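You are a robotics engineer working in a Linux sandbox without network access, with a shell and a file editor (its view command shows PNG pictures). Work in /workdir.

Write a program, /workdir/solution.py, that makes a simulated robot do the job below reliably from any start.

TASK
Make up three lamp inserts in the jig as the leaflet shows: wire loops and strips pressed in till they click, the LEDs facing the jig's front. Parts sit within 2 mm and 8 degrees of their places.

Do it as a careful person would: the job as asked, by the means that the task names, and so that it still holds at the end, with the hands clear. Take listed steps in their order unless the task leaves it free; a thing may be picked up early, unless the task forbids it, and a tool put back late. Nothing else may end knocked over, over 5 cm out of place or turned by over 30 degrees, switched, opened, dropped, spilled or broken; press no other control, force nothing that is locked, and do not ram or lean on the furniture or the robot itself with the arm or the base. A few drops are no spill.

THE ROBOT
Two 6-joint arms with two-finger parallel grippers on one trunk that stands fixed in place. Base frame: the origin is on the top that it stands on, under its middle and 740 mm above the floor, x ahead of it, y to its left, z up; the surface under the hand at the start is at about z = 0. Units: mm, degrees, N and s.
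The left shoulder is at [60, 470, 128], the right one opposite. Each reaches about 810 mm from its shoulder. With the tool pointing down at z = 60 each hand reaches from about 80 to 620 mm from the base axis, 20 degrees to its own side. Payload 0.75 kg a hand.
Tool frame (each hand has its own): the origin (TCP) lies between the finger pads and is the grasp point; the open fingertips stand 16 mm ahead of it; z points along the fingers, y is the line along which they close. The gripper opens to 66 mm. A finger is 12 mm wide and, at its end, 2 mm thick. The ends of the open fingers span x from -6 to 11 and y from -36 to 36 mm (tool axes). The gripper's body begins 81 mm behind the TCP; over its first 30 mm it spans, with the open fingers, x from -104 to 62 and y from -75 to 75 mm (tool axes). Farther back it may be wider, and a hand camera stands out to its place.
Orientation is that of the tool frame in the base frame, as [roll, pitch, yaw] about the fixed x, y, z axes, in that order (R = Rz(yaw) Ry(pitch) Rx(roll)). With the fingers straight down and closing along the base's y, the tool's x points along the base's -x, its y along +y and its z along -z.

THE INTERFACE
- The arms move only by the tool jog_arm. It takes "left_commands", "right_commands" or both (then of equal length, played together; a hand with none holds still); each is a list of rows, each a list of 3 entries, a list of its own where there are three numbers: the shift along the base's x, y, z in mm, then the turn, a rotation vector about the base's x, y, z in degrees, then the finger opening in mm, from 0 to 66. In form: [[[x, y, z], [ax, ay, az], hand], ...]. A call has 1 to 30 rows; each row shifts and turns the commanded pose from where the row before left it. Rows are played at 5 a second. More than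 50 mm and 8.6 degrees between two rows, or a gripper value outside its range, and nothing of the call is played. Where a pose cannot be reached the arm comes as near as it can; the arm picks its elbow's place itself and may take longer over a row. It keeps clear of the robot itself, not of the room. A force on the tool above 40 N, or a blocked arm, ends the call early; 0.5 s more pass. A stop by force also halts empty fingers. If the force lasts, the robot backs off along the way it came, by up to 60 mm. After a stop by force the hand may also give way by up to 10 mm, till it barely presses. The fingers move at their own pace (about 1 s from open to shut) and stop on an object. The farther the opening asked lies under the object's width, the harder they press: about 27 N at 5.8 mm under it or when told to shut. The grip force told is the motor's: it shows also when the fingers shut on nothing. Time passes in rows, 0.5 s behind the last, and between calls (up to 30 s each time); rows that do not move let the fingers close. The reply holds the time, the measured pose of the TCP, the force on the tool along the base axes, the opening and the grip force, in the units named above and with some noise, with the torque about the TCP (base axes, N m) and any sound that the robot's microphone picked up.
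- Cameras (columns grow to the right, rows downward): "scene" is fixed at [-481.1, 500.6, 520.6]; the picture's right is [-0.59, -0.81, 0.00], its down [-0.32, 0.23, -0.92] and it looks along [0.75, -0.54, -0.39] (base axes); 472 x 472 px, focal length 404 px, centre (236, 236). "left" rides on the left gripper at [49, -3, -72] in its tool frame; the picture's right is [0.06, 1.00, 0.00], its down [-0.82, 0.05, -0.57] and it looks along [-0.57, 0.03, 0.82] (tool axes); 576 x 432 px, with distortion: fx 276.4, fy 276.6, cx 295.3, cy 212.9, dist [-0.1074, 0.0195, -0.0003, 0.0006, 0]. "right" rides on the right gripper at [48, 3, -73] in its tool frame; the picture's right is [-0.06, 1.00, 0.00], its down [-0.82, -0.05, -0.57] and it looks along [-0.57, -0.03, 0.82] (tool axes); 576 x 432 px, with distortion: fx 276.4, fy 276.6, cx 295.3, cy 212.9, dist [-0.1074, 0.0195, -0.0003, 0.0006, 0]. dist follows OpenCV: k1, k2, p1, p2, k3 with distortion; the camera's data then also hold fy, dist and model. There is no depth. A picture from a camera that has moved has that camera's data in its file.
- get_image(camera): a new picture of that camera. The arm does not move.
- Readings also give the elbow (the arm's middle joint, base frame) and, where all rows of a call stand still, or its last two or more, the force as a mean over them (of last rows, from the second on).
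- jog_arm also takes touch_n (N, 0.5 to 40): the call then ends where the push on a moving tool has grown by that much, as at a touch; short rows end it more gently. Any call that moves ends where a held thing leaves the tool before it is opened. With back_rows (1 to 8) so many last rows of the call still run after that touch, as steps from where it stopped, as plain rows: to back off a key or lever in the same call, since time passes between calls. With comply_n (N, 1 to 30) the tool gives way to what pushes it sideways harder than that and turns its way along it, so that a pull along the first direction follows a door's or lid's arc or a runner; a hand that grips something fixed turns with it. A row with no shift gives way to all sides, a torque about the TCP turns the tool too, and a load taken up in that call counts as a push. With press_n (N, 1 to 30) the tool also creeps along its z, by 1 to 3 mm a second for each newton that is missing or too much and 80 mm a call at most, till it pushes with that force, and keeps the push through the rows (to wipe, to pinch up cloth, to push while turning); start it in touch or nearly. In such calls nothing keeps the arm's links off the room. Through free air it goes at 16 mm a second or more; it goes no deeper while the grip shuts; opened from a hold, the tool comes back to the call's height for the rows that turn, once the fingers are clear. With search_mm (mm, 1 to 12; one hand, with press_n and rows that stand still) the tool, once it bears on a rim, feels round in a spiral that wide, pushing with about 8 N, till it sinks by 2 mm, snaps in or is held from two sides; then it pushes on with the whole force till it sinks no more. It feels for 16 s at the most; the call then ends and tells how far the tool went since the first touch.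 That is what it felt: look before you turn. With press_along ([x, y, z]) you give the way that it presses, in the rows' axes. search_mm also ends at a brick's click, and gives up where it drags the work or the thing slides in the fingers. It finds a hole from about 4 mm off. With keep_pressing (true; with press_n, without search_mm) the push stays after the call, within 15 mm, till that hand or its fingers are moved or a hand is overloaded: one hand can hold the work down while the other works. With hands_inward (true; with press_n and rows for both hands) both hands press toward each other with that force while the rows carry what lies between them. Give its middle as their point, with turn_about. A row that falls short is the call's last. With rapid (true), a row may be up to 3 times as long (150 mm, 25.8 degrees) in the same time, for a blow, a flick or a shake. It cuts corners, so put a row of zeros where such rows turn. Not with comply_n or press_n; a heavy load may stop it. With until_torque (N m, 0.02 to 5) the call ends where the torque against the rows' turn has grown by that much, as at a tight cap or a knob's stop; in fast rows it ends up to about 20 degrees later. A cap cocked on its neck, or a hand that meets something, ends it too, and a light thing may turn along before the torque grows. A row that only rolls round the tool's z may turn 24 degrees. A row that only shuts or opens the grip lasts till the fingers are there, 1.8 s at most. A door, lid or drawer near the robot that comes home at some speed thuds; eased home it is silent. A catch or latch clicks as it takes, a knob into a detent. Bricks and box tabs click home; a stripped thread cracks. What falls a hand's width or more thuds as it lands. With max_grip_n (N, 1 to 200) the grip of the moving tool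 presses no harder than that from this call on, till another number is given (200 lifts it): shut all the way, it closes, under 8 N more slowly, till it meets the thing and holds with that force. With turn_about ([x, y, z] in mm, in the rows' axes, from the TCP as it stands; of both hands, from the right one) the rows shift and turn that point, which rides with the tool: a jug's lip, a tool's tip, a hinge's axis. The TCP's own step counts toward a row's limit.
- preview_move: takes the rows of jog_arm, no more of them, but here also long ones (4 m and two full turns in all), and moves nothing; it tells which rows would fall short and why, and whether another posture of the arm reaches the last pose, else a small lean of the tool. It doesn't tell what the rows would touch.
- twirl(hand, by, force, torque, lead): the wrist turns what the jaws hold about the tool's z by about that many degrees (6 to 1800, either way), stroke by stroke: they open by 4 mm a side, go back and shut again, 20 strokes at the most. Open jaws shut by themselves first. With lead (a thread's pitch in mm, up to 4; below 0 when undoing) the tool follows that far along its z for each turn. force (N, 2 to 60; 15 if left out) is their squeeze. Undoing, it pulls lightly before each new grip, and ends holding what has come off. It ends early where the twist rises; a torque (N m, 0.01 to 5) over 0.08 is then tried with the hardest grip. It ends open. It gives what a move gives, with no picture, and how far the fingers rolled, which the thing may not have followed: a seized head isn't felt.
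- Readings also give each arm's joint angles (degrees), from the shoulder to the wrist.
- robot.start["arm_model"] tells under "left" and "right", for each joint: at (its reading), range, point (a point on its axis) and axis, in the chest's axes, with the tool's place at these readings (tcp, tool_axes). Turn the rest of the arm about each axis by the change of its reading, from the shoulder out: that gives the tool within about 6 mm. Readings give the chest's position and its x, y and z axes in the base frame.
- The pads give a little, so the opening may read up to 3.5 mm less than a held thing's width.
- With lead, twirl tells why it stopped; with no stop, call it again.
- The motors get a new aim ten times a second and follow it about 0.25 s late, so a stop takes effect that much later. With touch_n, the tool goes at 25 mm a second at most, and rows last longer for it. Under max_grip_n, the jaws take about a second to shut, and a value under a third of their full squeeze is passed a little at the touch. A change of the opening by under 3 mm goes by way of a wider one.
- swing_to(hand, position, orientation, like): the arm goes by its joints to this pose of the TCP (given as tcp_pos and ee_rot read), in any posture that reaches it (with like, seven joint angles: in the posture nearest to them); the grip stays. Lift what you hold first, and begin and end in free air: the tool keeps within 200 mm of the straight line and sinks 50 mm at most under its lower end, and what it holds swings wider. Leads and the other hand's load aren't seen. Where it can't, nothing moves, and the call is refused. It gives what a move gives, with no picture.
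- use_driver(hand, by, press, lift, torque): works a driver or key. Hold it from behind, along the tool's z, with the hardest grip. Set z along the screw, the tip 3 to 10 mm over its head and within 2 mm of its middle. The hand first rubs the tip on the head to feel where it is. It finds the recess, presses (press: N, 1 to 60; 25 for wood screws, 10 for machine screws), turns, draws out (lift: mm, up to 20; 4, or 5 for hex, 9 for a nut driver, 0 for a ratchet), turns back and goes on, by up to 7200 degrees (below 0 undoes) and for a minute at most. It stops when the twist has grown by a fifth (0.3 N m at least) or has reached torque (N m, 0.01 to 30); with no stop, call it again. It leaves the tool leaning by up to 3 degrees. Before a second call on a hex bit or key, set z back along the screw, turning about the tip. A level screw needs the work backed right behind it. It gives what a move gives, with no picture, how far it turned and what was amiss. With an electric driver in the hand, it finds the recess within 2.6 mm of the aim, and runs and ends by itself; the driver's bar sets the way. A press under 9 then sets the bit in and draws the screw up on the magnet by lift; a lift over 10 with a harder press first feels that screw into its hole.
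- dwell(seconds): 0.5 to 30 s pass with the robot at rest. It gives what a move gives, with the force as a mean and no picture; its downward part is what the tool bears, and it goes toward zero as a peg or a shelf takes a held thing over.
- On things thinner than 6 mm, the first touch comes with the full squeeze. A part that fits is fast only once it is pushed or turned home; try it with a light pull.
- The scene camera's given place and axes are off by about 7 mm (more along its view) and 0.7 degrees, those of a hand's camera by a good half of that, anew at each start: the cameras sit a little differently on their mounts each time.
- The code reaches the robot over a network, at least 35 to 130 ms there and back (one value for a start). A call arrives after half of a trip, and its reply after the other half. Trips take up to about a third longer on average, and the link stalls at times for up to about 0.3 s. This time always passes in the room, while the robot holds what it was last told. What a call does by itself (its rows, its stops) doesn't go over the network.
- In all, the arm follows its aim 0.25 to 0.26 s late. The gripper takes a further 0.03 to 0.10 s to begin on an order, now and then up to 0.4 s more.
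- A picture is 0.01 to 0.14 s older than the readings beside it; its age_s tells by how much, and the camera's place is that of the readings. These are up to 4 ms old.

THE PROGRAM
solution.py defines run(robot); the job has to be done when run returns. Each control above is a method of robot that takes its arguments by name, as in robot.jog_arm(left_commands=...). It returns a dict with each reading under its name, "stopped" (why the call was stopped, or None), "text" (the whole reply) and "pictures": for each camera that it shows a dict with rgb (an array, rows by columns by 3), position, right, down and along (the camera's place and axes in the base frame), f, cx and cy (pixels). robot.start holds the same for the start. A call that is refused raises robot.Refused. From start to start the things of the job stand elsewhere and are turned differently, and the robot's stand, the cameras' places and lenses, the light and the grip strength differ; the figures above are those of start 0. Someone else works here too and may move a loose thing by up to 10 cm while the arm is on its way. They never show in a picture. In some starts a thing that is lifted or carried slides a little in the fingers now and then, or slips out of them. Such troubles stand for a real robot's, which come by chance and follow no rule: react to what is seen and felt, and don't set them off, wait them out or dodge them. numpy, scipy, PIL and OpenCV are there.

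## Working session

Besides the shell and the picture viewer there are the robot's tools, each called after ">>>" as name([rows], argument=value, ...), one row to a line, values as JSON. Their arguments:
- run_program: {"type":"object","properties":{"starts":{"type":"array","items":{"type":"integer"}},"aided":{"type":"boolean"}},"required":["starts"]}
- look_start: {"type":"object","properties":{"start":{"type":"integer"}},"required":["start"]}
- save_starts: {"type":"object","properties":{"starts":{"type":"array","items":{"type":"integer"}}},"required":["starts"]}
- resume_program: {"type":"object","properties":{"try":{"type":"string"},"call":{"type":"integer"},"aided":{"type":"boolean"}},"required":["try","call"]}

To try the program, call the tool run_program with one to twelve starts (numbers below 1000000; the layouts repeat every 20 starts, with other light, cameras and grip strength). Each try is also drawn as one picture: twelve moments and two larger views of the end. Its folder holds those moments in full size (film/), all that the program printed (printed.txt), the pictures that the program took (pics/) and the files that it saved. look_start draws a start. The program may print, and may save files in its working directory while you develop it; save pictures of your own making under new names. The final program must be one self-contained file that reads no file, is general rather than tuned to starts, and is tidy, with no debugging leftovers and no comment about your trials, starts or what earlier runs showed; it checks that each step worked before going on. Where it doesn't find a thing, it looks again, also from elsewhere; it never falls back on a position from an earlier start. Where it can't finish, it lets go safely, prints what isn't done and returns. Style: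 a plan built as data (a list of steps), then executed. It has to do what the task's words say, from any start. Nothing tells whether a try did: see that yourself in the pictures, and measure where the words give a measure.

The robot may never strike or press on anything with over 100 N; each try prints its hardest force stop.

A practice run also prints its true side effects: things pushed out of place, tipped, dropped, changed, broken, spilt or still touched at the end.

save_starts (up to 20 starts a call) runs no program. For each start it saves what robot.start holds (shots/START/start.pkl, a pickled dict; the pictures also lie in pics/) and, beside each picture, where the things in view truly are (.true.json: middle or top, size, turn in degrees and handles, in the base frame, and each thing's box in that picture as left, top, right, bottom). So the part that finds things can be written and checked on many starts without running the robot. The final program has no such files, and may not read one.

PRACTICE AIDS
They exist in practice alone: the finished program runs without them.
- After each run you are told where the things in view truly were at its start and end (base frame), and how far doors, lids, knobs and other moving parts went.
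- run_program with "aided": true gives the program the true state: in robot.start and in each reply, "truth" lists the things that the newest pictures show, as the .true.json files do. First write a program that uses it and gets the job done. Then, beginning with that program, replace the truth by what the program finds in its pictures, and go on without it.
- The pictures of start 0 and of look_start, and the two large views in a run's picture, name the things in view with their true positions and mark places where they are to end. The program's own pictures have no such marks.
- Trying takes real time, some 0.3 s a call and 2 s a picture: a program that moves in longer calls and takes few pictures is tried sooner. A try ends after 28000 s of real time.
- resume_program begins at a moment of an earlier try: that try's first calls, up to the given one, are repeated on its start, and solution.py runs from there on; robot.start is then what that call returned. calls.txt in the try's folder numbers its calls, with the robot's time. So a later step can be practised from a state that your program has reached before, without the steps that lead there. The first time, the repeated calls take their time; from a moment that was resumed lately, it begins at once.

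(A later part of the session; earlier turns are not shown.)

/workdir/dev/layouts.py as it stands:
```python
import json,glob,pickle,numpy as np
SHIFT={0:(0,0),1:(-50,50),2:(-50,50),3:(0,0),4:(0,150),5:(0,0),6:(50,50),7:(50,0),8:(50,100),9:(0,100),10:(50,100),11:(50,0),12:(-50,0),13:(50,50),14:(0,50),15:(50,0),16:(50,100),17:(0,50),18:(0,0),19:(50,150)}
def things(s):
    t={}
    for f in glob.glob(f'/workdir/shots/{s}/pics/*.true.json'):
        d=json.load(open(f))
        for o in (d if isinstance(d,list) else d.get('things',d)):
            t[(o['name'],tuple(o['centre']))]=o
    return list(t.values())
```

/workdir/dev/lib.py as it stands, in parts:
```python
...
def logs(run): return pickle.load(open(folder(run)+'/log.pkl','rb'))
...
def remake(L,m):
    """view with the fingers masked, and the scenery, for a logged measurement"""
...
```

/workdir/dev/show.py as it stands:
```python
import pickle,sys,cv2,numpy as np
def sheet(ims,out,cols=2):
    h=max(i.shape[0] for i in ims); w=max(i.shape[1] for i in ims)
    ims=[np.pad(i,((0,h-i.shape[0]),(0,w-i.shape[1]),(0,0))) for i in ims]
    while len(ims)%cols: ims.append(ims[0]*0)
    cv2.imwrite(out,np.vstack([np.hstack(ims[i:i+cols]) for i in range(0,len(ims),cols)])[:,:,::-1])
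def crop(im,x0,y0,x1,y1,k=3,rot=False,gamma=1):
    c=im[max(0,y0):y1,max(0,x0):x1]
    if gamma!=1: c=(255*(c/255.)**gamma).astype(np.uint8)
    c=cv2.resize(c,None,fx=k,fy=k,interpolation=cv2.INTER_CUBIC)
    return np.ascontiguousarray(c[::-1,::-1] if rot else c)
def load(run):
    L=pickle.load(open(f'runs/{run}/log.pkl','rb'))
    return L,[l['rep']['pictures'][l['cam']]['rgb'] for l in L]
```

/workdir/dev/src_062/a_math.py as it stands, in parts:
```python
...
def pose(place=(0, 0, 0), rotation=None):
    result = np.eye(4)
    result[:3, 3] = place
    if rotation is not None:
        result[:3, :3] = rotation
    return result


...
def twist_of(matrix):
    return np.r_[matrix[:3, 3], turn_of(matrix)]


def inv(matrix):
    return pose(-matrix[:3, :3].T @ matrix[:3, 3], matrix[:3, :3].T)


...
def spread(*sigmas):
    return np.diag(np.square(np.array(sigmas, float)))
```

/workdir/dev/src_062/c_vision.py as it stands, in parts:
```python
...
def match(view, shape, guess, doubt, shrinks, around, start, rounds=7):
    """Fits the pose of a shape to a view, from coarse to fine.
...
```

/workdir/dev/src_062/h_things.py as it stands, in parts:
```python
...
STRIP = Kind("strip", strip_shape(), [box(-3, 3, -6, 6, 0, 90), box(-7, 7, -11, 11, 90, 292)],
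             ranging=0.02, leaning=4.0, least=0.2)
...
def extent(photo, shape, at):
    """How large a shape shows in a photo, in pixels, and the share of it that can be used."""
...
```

View /workdir/view/a.png

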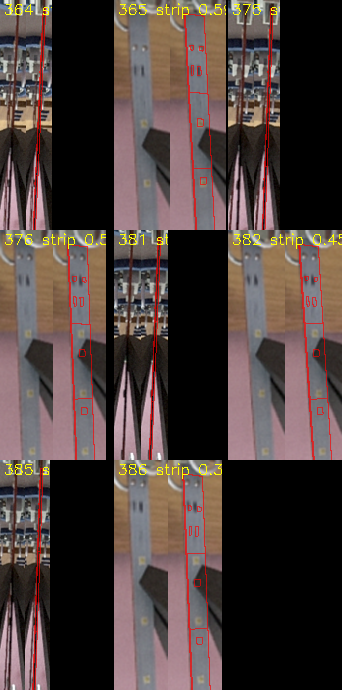

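```bash
cd /workdir; for x in 032_start73:776 036_start103:420 036_start107:932 037_start134:1019 038_start144:715 062_start221:524; do f=runs/${x%:*}/notes.txt; n=${x#*:}; echo "--- $x"; sed -n "$((n-6)),$((n+26))p" $f | grep -v "heard None\|see jig\| dq \|  step\|see cap\|see ring" | sed 's/ prior.*//' | cut -c1-130; done; cat src/f_belief.py
```

```text
--- 032_start73:776
[347] press 3 [ 0.19 -0.96  0.41 -0.82 -0.75 -0.21] True [-1.9, 0.1, 6.4]
[348] press 3 [ 0.08 -1.05  0.35 -0.97 -0.72 -0.04] True [0.2, 0.8, 6.2]
[349] eased [-0.22 -1.15  0.18 -1.13 -0.53  0.09] True [2.0, -1.0, 3.1]
[350] heard pop None
[351] heard snap None
[352]   see strip True 0.87 inn [ 0.09  0.4   0.78  0.67 -0.2  -1.45]
[353]   see strip True 0.65 inn [-0.33  0.79  0.72  0.4   0.12  0.85]
[353] doubt True True [0.28 0.41 0.43 0.74 0.41 0.73] pinch [-2.41  0.03 -0.59  0.88 -1.85  0.02]
[353] press 0 [-0.38  0.21 -0.57  0.11 -0.52  0.68] True [-1.0, -0.1, -0.1]
[354] press 3 [ 0.22 -0.36 -0.1  -0.19 -0.29  1.15] True [-3.1, 0.7, 6.6]
[355] eased [ 0.03 -0.55 -0.23 -0.42 -0.31  1.23] True [2.7, -1.4, 0.6]
[359] seated True True [ 0.31 -0.01 -0.01  0.34 -0.04  0.22]
--- 036_start103:420
[140] press 0 [ 0.53  0.91 -1.76  0.8   0.12 -0.39] False [-2.8, -10.2, 1.8]
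[141] None
[141] heard snap None
[141] press 0 [-0.09 -0.23 -1.45  0.69  0.14  0.1 ] True [0.3, 0.8, 1.1]
[142] None
[142] heard pop None
[142] press 3 [ 0.65  1.61  0.04  1.13 -0.09  0.22] False [-4.1, -7.3, 1.8]
[143] None
[143] heard snap None
[143] press 3 [ 0.48  1.53 -0.06  1.31  0.01  0.11] True [-4.5, -9.9, 3.1]
[144] None
[144] press 3 [ 0.38  1.24 -0.17  1.32  0.04  0.47] True [-2.8, -7.2, 5.2]
[145] None
[145] eased [ 0.29  0.88 -0.55  1.36  0.2   0.43] True [1.3, 1.0, 1.7]
[146] None
[147] None
[149] seated True True [ 0.23  0.72 -0.08 -0.22 -0.35 -0.64]
[149] == 6 back loop in the middle ring wall 365
[149] chosen loop 0.00 right [ 238.54 -228.64   12.04] 1.90 0.00
[150] None
[151]   see loop rack True 0.77 inn [-0.05 -0.46 -0.34  0.09  0.11  0.15]
[151]   see loop True 0.92 inn [-0.3  -0.19 -0.33  0.53  3.4   0.39]
[152] None
--- 036_start107:932
[304] press 3 [-0.7  -0.41  0.16 -0.55  0.5   0.51] True [0.8, -1.7, 2.0]
[305] None
[305] eased [-1.06  0.03 -0.36 -0.71  1.31  1.07] True [1.5, -3.0, 0.1]
[306] None
[306] heard pop None
[307] None
[308]   see strip True 0.89 inn [-0.11  7.65 -0.89  3.22 -0.19  0.47]
[309]   see strip True 0.53 inn [ 0.35 -4.3   2.27 -5.09 -0.08  1.29]
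[309] doubt True True [0.31 0.38 0.43 0.66 0.39 0.84] pinch [-3.95  0.1   1.3   0.01  1.72 -0.01]
[309] press 0 [-0.88  0.2  -1.24 -2.11  1.57  0.8 ] False [0.7, -2.3, 0.7]
[310] None
[310] press 0 [-0.08  0.11 -0.62 -2.13  0.78  0.36] False [-4.3, 5.9, 3.6]
[311] None
[311] heard snap None
[311] press 0 [ 0.61  0.43  0.02 -2.08  0.41  0.36] True [-3.4, 4.9, 2.8]
[312] None
[312] press 3 [ 0.65  0.22  0.45 -2.18  0.71  0.68] True [-2.4, 3.2, 7.2]
[313] None
[313] eased [ 0.24  0.1   0.36 -2.32  1.16  1.07] True [-0.1, -1.6, 2.0]
[314] None
[315] None
--- 037_start134:1019
[335] press 3 [-1.04 -0.45 -0.2  -1.35  0.85  0.84] True [-1.2, 1.7, 4.7]
[336] None
[336] eased [-1.9  -0.28 -0.49 -1.4   1.57  1.23] True [2.1, -2.4, 1.2]
[337] None
[337] heard pop None
[338] None
[338] heard snap None
[339]   see strip True 0.82 inn [-0.01  0.86 -0.14  0.5  -0.37 -0.46]
[340]   see strip True 0.68 inn [ 0.33  0.73  1.04  1.05 -0.04  0.79]
[340] doubt True True [0.29 0.35 0.41 0.68 0.38 0.74] pinch [-1.21  0.06 -1.34  0.16 -1.05 -0.07]
[340] press 0 [-0.61  0.18 -0.46  0.07  1.73  0.9 ] True [1.3, -1.8, 0.2]
[341] None
[341] press 3 [-0.6  -0.07 -0.08 -0.19  1.61  0.72] True [-3.2, 3.6, 5.1]
[342] None
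[342] eased [-0.81  0.48 -0.03 -0.17  2.1   1.13] True [0.2, -0.8, 2.4]
[343] None
[344] None
[346] seated True True [-0.06  0.24 -0.09 -0.05 -0.01 -0.66]
[346] == 11 strip in the middle ring wall 834
[346] chosen strip 0.01 left [360.8  341.55  11.93] 1.80 0.01
[347] None
--- 038_start144:715
[232]    settled [-0.7  -0.86  0.82  0.82 -0.4  -0.04] 8
[233] heard snap None
[233] press 0 [ 0.46 -0.48 -1.09  1.06 -0.68 -0.19] True [-4.6, -9.1, -0.6]
[234] heard pop None
[234] press 3 [ 0.17  1.32 -0.23  1.54 -0.54 -0.51] False [-2.4, -5.0, -0.7]
[235] heard snap None
[235] press 3 [-0.4   0.04 -0.31  1.39 -0.43 -0.34] True [-3.7, -8.2, 4.3]
[236] press 3 [-0.53 -0.27 -0.41  1.39 -0.34 -0.31] True [2.7, 2.6, 2.5]
[237] eased [-0.64 -0.25 -0.42  1.42 -0.18 -0.66] True [3.0, 6.2, 4.1]
[241] seated True True [-0.31 -0.03 -0.11 -0.01  0.16 -0.83]
[241] == 9 front loop in the right ring wall 506
[241] chosen loop 0.00 right [ 291.17 -170.75   11.97] 1.90 0.00
[243]   see loop rack True 0.69 inn [-0.67  0.01  0.03 -0.19 -0.05  0.16]
[243]   see loop True 0.95 inn [-0.03 -0.22  0.04 -0.87 -3.11 -0.39]
--- 062_start221:524
[179] press 0 [ 0.53  0.29 -0.21  0.05 -0.55 -0.08] True [-2.4, -10.3, 1.5]
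[180] press 3 [ 0.47 -0.36 -0.07  0.29 -0.59 -0.06] True [-4.4, -10.4, 5.5]
[181] heard pop None
[181] eased [ 0.1   0.02 -0.47  0.46 -0.48 -0.41] False [-1.5, -5.7, 0.0]
[182] heard snap None
[182] press 6 [ 0.16  0.01  0.35  0.62 -0.37 -0.7 ] True [-3.0, -7.6, 7.7]
[183] press 6 [ 0.09 -0.08  0.34  0.64 -0.24 -0.7 ] True [-2.4, -6.1, 9.3]
[184] eased [-0.15 -0.28  0.35  0.78 -0.17 -1.2 ] True [-1.7, -5.6, 0.4]
[188] seated True True [-0.31 -0.09 -0.07  0.03 -0.2   0.18]
[188] == 8 back loop in the right ring wall 435
[188] chosen loop 0.00 right [ 245.92 -268.1    11.96] 1.90 0.00
[190]   see loop rack True 0.63 inn [-0.12  0.54 -0.58 -0.2   0.15 -0.04]
[190]   see loop True 0.95 inn [-0.03 -0.26 -0.17 -0.32 -2.82 -0.9 ]


# ---------------------------------------------------------------- what is known of the arms and the things

class Belief:
    """A Kalman filter over corrections to the joint readings, the cameras' mounts and the poses of things."""

    def __init__(self):
        self.mean, self.doubt = np.zeros(0), np.zeros((0, 0))

    def add(self, sigmas):
        count = len(sigmas)
        self.mean, self.doubt = np.pad(self.mean, (0, count)), np.pad(self.doubt, (0, count))
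        index = np.arange(len(self.mean) - count, len(self.mean))
        self.loosen(index, sigmas)
        return index

    def loosen(self, index, sigmas):
        self.doubt[index, index] += np.square(sigmas)

    def relation(self, first, second):
        """The pose of the second frame in the first, and how it changes with each correction."""
        at, slopes = inv(first.at) @ second.at, np.zeros((6, len(self.mean)))
        for n in np.setxor1d(first.depends, second.depends):
            self.mean[n] += 0.01
            slopes[:, n] = twist_of(inv(at) @ inv(first.at) @ second.at) / 0.01
            self.mean[n] -= 0.01
        return at, slopes

    def expect(self, first, second):
        """The pose of the second frame in the first, and its covariance."""
        at, slopes = self.relation(first, second)
        return at, slopes @ self.doubt @ slopes.T

    def learn(self, first, second, measured, noise, gate=45.0):
        """Takes in a measured pose of the second frame in the first, unless it is too much of a surprise."""
        before = self.mean.copy()
        for _ in range(3):
            at, slopes = self.relation(first, second)
            surprise = twist_of(inv(at) @ measured) + slopes @ (self.mean - before)
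            weight = np.linalg.inv(slopes @ self.doubt @ slopes.T + noise)
            gain = self.doubt @ slopes.T @ weight
            self.mean = before + gain @ surprise
        if surprise @ weight @ surprise > gate:
            self.mean = before
            return False
        self.doubt = self.doubt - gain @ slopes @ self.doubt
        self.doubt = (self.doubt + self.doubt.T) / 2
        return True


class Frame:
    """An uncertain pose in the frame of a parent, or in the base frame."""

    def __init__(self, belief, local, sigmas, parent=None):
        self.belief = belief
        self.put(local, sigmas, parent)

    def put(self, local, sigmas, parent=None):
        self.nominal, self.index, self.parent = local, self.belief.add(sigmas), parent

    @property
    def local(self):
        return self.nominal @ nudge(self.belief.mean[self.index])

    @property
    def at(self):
        return self.local if self.parent is None else self.parent.at @ self.local

    @property
    def depends(self):
        return self.index if self.parent is None else np.r_[self.parent.depends, self.index]
```

```bash
cd /workdir; n=$(grep -n "== 10" runs/062_start222/notes.txt | head -1 | cut -d: -f1); tail -n +$n runs/062_start222/notes.txt | grep -v " dq \|   step\|heard None None\|see jig" | sed 's/ noise.*//' | cut -c1-150 | head -64
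```

```text
[317] == 10 strip in the right ring wall 751
[317] chosen strip 0.12 left [316.   395.97  12.  ] 1.80 0.09
[320]   see strip rack True 0.70 inn [ 5.92 -2.29  2.88 -0.34 -1.98 -0.06] prior [8.62 7.63 7.13 1.66 1.52 1.76]
[320]   see strip True 0.77 inn [-0.37  1.26 -0.66  0.71 -0.67 -4.8 ] prior [1.16 1.52 0.81 1.62 1.08 2.03]
[322]   see strip rack True 0.77 inn [0.17 8.16 0.48 1.4  0.41 0.15] prior [2.52 2.89 1.85 0.6  0.6  0.45]
[322]   see strip True 0.85 inn [-0.44  0.99  0.87 -2.17 -0.87  1.42] prior [0.69 2.08 0.9  1.   0.92 1.46]
[323]    settled [-0.34  1.11  1.04  0.45 -0.4  -0.34] 0
[324]   see strip rack True 0.85 inn [ 0.11  4.98  1.61  0.41 -0.1   0.14] prior [0.59 1.82 0.81 0.32 0.34 0.28]
[324]   see strip True 0.85 inn [ 0.04  0.01  0.98 -2.11 -0.55  0.65] prior [0.35 1.53 0.69 0.85 0.61 1.38]
[326]    settled [ 0.55  0.63  0.38  0.62  0.32 -0.73] 1
[327] shut 0.60 28.00 [-0.25  0.75 -0.7   0.8   0.61  0.  ]
[328] vantage 160.00 27.84 29.07 50.00 0.00 12.00 [29.54] [ 92.5    6.08 122.84 -67.76  47.23 109.95]
[331]   see strip True 0.83 inn [ 0.36  0.87  0.72 -0.15 -0.65 -0.05] prior [0.62 2.59 1.2  2.5  0.64 0.64]
[331]   see cap False 0.00 inn [0. 0. 0. 0. 0. 0.] prior [4.9  3.68 4.84 1.03 1.03 1.4 ]
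[331]   see cap False 0.00 inn [0. 0. 0. 0. 0. 0.] prior [5.63 4.36 5.89 3.2  3.21 6.18]
[332]   see cap True 0.72 inn [ 0.78  0.12  0.91 -0.13  0.12 -0.44] prior [0.71 0.67 0.71 0.77 0.76 1.19]
[332]   see strip True 0.78 inn [ 5.35  5.74  3.61  0.63 -0.94  1.23] prior [4.28 3.83 4.27 1.95 0.8  1.  ]
[332] doubt True True [2.45 2.24 0.96 1.04 0.83 0.97] pinch [-0.26 -0.    0.24  0.03 -0.15 -0.4 ]
[333]   see strip True 0.79 inn [-0.01  0.    0.6  -0.77 -0.28  0.17] prior [0.46 4.82 2.5  4.57 0.5  0.71]
[333]   see cap False 0.00 inn [0. 0. 0. 0. 0. 0.] prior [5.73 4.72 6.27 1.09 1.26 1.21]
[333]   see cap False 0.00 inn [0. 0. 0. 0. 0. 0.] prior [6.37 5.27 7.11 3.22 3.29 6.14]
[334]   see cap True 0.72 inn [ 0.92  0.54  0.91 -0.12  0.07 -0.06] prior [0.69 0.63 0.64 0.51 0.53 0.61]
[334]   see strip True 0.77 inn [ 4.2   3.56  0.91  0.91 -1.04  1.29] prior [4.9  4.8  5.65 2.7  1.19 1.27]
[334] doubt True True [2.65 2.45 0.95 1.24 1.06 1.04] pinch [-0.2   0.02  0.54 -0.1  -0.16 -0.47]
[334] TROUBLE the strip isn't seen well in the hand
[335] vantage 240.00 14.86 45.40 60.00 0.00 12.00 [30.] [103.46 -12.72 129.11 -71.53  51.1  101.16]
[337] regain 0.60 0.06 [-0.02 32.79 15.74 61.2   0.   -0.  ]
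[337] vantage 240.00 14.86 45.39 60.00 0.00 12.00 [30.] [103.47 -12.72 129.11 -71.53  51.1  101.16]
[339] regain 0.60 0.04 [-0.03 15.43 62.01 66.81  0.01 -0.  ]
[339] vantage 240.00 19.32 147.89 30.00 0.00 38.00 [30.] [  44.06   32.44   58.71   28.96   96.89 -104.45]
[341] regain 0.60 0.12 [ 0.01 12.24 46.91 66.01 -0.   -0.01]
[341] == 10 strip in the right ring wall 852
[341] vantage 160.00 28.11 29.42 50.00 0.00 12.00 [29.16] [ 92.57   6.05 122.81 -67.69  47.3  109.9 ]
[344]   see strip True 0.78 inn [ 0.02 -1.09  0.17 -0.02 -0.23  0.23] prior [0.38 4.14 2.83 3.79 0.44 0.7 ]
[344]   see cap True 0.79 inn [ 4.66  3.44  3.56  0.94 -0.74  0.25] prior [5.1  4.32 5.73 1.14 1.42 1.54]
[345]   see cap True 0.70 inn [ 1.03  0.71  0.63 -0.26  0.04 -0.21] prior [0.77 0.7  0.74 0.6  0.67 0.87]
[345]   see strip True 0.69 inn [ 1.25  1.84  2.19  0.78 -0.41  1.51] prior [0.74 2.58 2.66 2.44 0.83 0.86]
[345] doubt True True [0.75 0.74 0.75 1.14 0.77 0.89] pinch [-1.98  0.04 -0.55 -0.19 -0.26 -0.52]
[347]    settled [-0.69  0.56  0.05 -0.32  0.54  0.12] 1
[348]   see strip True 0.84 inn [-0.06  0.13  0.38  0.3  -0.2   0.39] prior [0.17 1.46 1.09 1.34 0.26 0.61]
[348]   see cap True 0.84 inn [ 0.6   0.45 -0.25 -0.31 -0.37  0.71] prior [1.35 1.33 1.68 0.52 0.76 0.7 ]
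[349]   see cap True 0.62 inn [ 0.97  1.36  0.04  0.12 -0.03 -0.15] prior [0.58 0.44 0.52 0.42 0.44 0.5 ]
[349]   see strip True 0.57 inn [ 0.69  0.44  0.23  0.32 -0.4   0.98] prior [0.63 1.04 0.89 1.22 0.67 0.73]
[349] doubt True True [0.4  0.41 0.46 0.74 0.63 0.75] pinch [-1.75  0.07 -0.36 -0.27 -0.3  -0.57]
[350]    settled [ 0.3   0.47  0.11 -0.21  0.22  0.34] 1
[351] press 0 [ 1.17 -0.64 -2.5  -0.74 -0.33  0.3 ] False [-2.8, 3.4, 2.7]
[352] press 0 [-0.24  0.29 -0.22 -0.59 -0.51 -0.23] False [-1.7, 4.0, 3.7]
[353] heard snap None
[353] press 0 [ 0.49 -0.07  0.47 -0.79 -0.25  0.2 ] True [-1.6, 2.1, -1.3]
[354] press 3 [ 0.3  -0.53  1.21 -1.01 -0.5  -0.02] True [-0.5, 1.4, 6.0]
[355] press 3 [ 0.02 -0.52  1.2  -1.11 -0.2   0.2 ] True [-1.0, 2.9, 6.1]
[356] eased [-0.2  -0.06  0.9  -1.14 -0.05  0.24] True [-0.4, -0.5, 2.9]
[359]   see ring True 0.66 inn [ 0.47  0.8  -0.3   0.26  0.05 -0.25] prior [0.86 1.01 1.08 0.37 0.62 0.56]
[359]   see cap True 0.80 inn [-0.01 -0.25 -0.31  0.04 -0.23 -1.11] prior [0.57 0.93 0.75 1.09 1.15 2.07]
[360]   see ring True 0.61 inn [-0.22  0.96 -0.96  0.15  0.41  0.14] prior [0.54 0.47 0.52 0.22 0.3  0.33]
[360]   see cap True 0.70 inn [ 1.16  0.88  0.42  0.02  0.15 -0.52] prior [0.52 0.48 0.51 0.62 0.69 0.8 ]
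[360] seated True True [-0.01  0.4  -0.11 -0.11  0.09 -0.6 ]
[360] == 11 strip in the middle ring wall 911
[360] chosen strip 0.01 left [316.25 337.74  12.  ] 1.80 0.01
[362]   see strip rack True 0.81 inn [ 1.04 -0.9  -1.33 -0.26 -1.16 -0.02] prior [3.53 3.05 2.94 0.78 0.75 0.82]
[362]   see strip True 0.76 inn [ 0.86 -1.1   1.63 -0.62 -1.52 -3.84] prior [0.88 0.73 0.52 1.62 1.05 2.02]
[364]   see strip rack True 0.79 inn [ 1.04  4.49 -0.32  1.52  0.01  0.1 ] prior [2.43 2.29 1.64 0.55 0.6  0.45]
[364]   see strip True 0.50 inn [-0.01  0.84 -1.14 -0.51 -0.81  3.  ] prior [0.54 1.61 0.86 1.06 0.91 1.3 ]
[365]    settled [ 1.51  0.82  0.46  0.08 -0.05  0.2 ] 0
```

```bash
cd /workdir; cat > /tmp/t.py <<'EOF'
exec(open('/workdir/dev/lib.py').read())
L,M=logs('062_start219')
for m in M:
    if m[1]=='strip' and m[0] in (362,365,376,382,386,395,400):
        v,around=remake(L,m); s=STRIP.shape
        size=extent(v,s,m[3])[0]; fine=max(1,size/120); shrinks=(2*fine,fine) if size>50 else (fine,)
        out=[]
        for dz in (-11,-5,0,5,11):
            st=m[3]@pose(Z*dz)
            f=match(v,s,st,spread(1,3,3,3,1,1)*6,shrinks,around,st)
            out.append(f'{twist_of(inv(m[3])@f.at)[2]:.1f}:{f.score:.2f}/{f.gain:.2f}')
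        print(m[0],round(m[4],2),out)
EOF
python3 /tmp/t.py; grep -n "see strip\|TROUBLE\|SLIDE\|regain\|doubt" runs/061_start140/notes.txt | sed -n 4,32p | sed 's/ noise.*//' | cut -c1-150; grep -n "see strip\|TROUBLE\|doubt" runs/038_start147/notes.txt | sed -n 1,60p | awk '/False/||/TROUBLE/' | head -8 | cut -c1-150
```

```text
362 0.61 ['-10.8:0.27/0.11', '-3.0:0.22/0.16', '0.7:0.34/0.33', '4.3:0.23/0.23', '10.3:0.26/0.26']
365 0.59 ['-11.1:0.26/0.13', '-4.3:0.26/0.14', '0.8:0.35/0.30', '4.9:0.23/0.23', '10.5:0.28/0.28']
376 0.5 ['-9.2:0.42/0.27', '-4.9:0.35/0.19', '0.5:0.34/0.24', '5.0:0.23/0.22', '10.5:0.21/0.21']
382 0.45 ['-9.2:0.38/0.29', '-4.8:0.28/0.18', '0.6:0.30/0.23', '5.4:0.22/0.22', '10.5:0.21/0.21']
386 0.34 ['-10.7:0.32/0.24', '-4.4:0.24/0.15', '-0.2:0.25/0.21', '4.9:0.23/0.23', '10.4:0.20/0.20']
395 0.44 ['-10.5:0.32/0.27', '-4.6:0.24/0.18', '-0.2:0.26/0.23', '5.1:0.22/0.22', '10.4:0.21/0.21']
400 0.79 ['-9.6:0.49/0.40', '-5.0:0.48/0.39', '-0.3:0.51/0.43', '4.0:0.52/0.45', '9.3:0.51/0.45']
10:[252]   see strip True 0.76 inn [ 0.02  0.77 -0.8   0.43 -0.44  0.7 ] prior [0.72 2.11 0.83 1.04 0.92 1.59]
18:[255]   see strip rack True 0.47 inn [-0.54 -1.47 -0.64  0.22  0.25 -0.18] prior [0.61 1.96 0.8  0.32 0.33 0.3 ]
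19:[255]   see strip True 0.82 inn [ 0.43  0.45 -0.27 -0.46 -0.66  0.51] prior [0.42 1.71 0.69 0.92 0.63 1.52]
41:[262] SLIDE from [263.63 -36.56 160.28]
47:[265]   see strip True 0.80 inn [-1.26 -1.82  0.11 -2.45  0.73 -0.59] prior [0.57 2.4  1.2  2.5  0.64 0.64]
54:[266]   see strip False 0.06 inn [15.08  3.1  10.94  0.44 -0.29 -1.91] prior [4.29 3.45 3.9  2.06 0.78 0.96]
55:[266] doubt True True [4.35 3.52 3.91 2.1  0.87 1.09] pinch [ 0.01  0.11 -0.27 -0.36  1.23  1.12]
56:[267]   see strip True 0.77 inn [-0.08 -1.68  0.37 -0.84 -0.33  0.19] prior [0.43 4.72 2.54 4.89 0.52 0.76]
63:[268]   see strip True 0.81 inn [10.3  -2.2  13.94 -6.84 -0.68 -0.83] prior [6.55 5.13 7.02 3.13 1.27 1.42]
64:[268] doubt True True [2.99 3.02 0.72 1.39 1.16 1.05] pinch [-2.7   0.14 -1.91 -0.21  9.21  0.91]
65:[268] TROUBLE the strip isn't seen well in the hand
72:[271] regain 0.80 0.30 [  -0.03    0.41 -100.93    1.2    -0.      0.01]
73:[271]   see strip True 0.57 inn [-3.76 -1.67 -0.95 -0.22  0.4   0.  ] prior [6.54 9.86 7.72 3.47 1.57 1.38]
80:[273]   see strip False 0.00 inn [0. 0. 0. 0. 0. 0.] prior [1.1  3.41 4.67 1.22 0.63 0.89]
81:[273]   see strip False 0.00 inn [0. 0. 0. 0. 0. 0.] prior [ 1.91 16.2   5.57  6.12  0.87  1.07]
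84:[275]   see strip True 0.65 inn [-0.17  2.69 -1.87  0.4  -0.73 -1.06] prior [4.43 4.15 4.01 1.43 1.28 1.39]
87:[277]   see strip True 0.81 inn [-6.64 -0.89 -5.16  1.24 -0.37  1.44] prior [2.9  3.5  3.16 1.26 1.07 1.05]
91:[279]   see strip True 0.77 inn [-1.13 -2.31  4.73  0.05 -0.24  0.07] prior [0.85 2.56 2.9  1.01 0.61 0.83]
106:[285]   see strip True 0.65 inn [-0.58  2.8   0.38  0.52  0.61  0.01] prior [0.44 2.33 6.04 2.5  0.61 0.61]
109:[287]   see strip True 0.79 inn [ 3.34 -3.99  2.53  0.4  -0.25 -1.67] prior [2.33 4.27 7.7  2.31 0.73 1.01]
112:[289]   see strip True 0.79 inn [ 1.13 -3.21  4.33 -0.68 -0.07  0.1 ] prior [2.41 2.77 3.11 1.49 0.73 0.88]
116:[291]   see strip True 0.78 inn [ 0.69  2.04  1.46  0.29 -0.09  0.25] prior [0.56 2.2  3.01 1.4  0.55 0.82]
148:[302]   see strip True 0.77 inn [-0.18  0.71  2.79  0.63 -0.07 -0.11] prior [0.73 3.61 6.12 3.2  0.64 0.64]
153:[303]   see strip True 0.71 inn [ 0.96 -2.11  6.04 -1.94 -0.16  1.36] prior [0.61 2.44 6.04 2.38 0.45 0.77]
154:[303] doubt True True [0.68 0.95 0.85 1.48 0.48 0.8 ] pinch [-0.06  0.01 -0.31 -0.05  1.12  0.04]
164:[307]   see strip True 0.85 inn [-0.04 -0.22  0.03 -0.93 -0.2  -0.04] prior [0.19 1.44 1.03 1.64 0.23 0.61]
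167:[308]   see strip True 0.54 inn [ 0.69  0.24  0.18  1.2  -0.22  0.94] prior [0.47 1.21 0.95 1.51 0.41 0.71]
168:[308] doubt True True [0.33 0.51 0.59 0.91 0.41 0.72] pinch [ 0.07  0.02 -0.52 -0.07  1.21  0.02]
208:[322]   see strip rack True 0.74 inn [ 1.47  0.37 -0.54 -0.48 -1.28  0.11] prior [3.05 2.48 3.06 0.6  0.63 0.69]
735:[247] doubt False True [0.43 1.46 1.31 2.53 0.74 0.76] pinch [0. 0. 0. 0. 0. 0.]
744:[249] doubt False True [0.45 3.01 2.59 5.13 0.84 0.87] pinch [0. 0. 0. 0. 0. 0.]
823:[276] TROUBLE the strip has left the fingers
1045:[348] TROUBLE no strip is found
1047:[348] TROUBLE no strip is found
1049:[348] TROUBLE no strip is found
1051:[348] TROUBLE no strip is found
1053:[348] TROUBLE no strip is found
```

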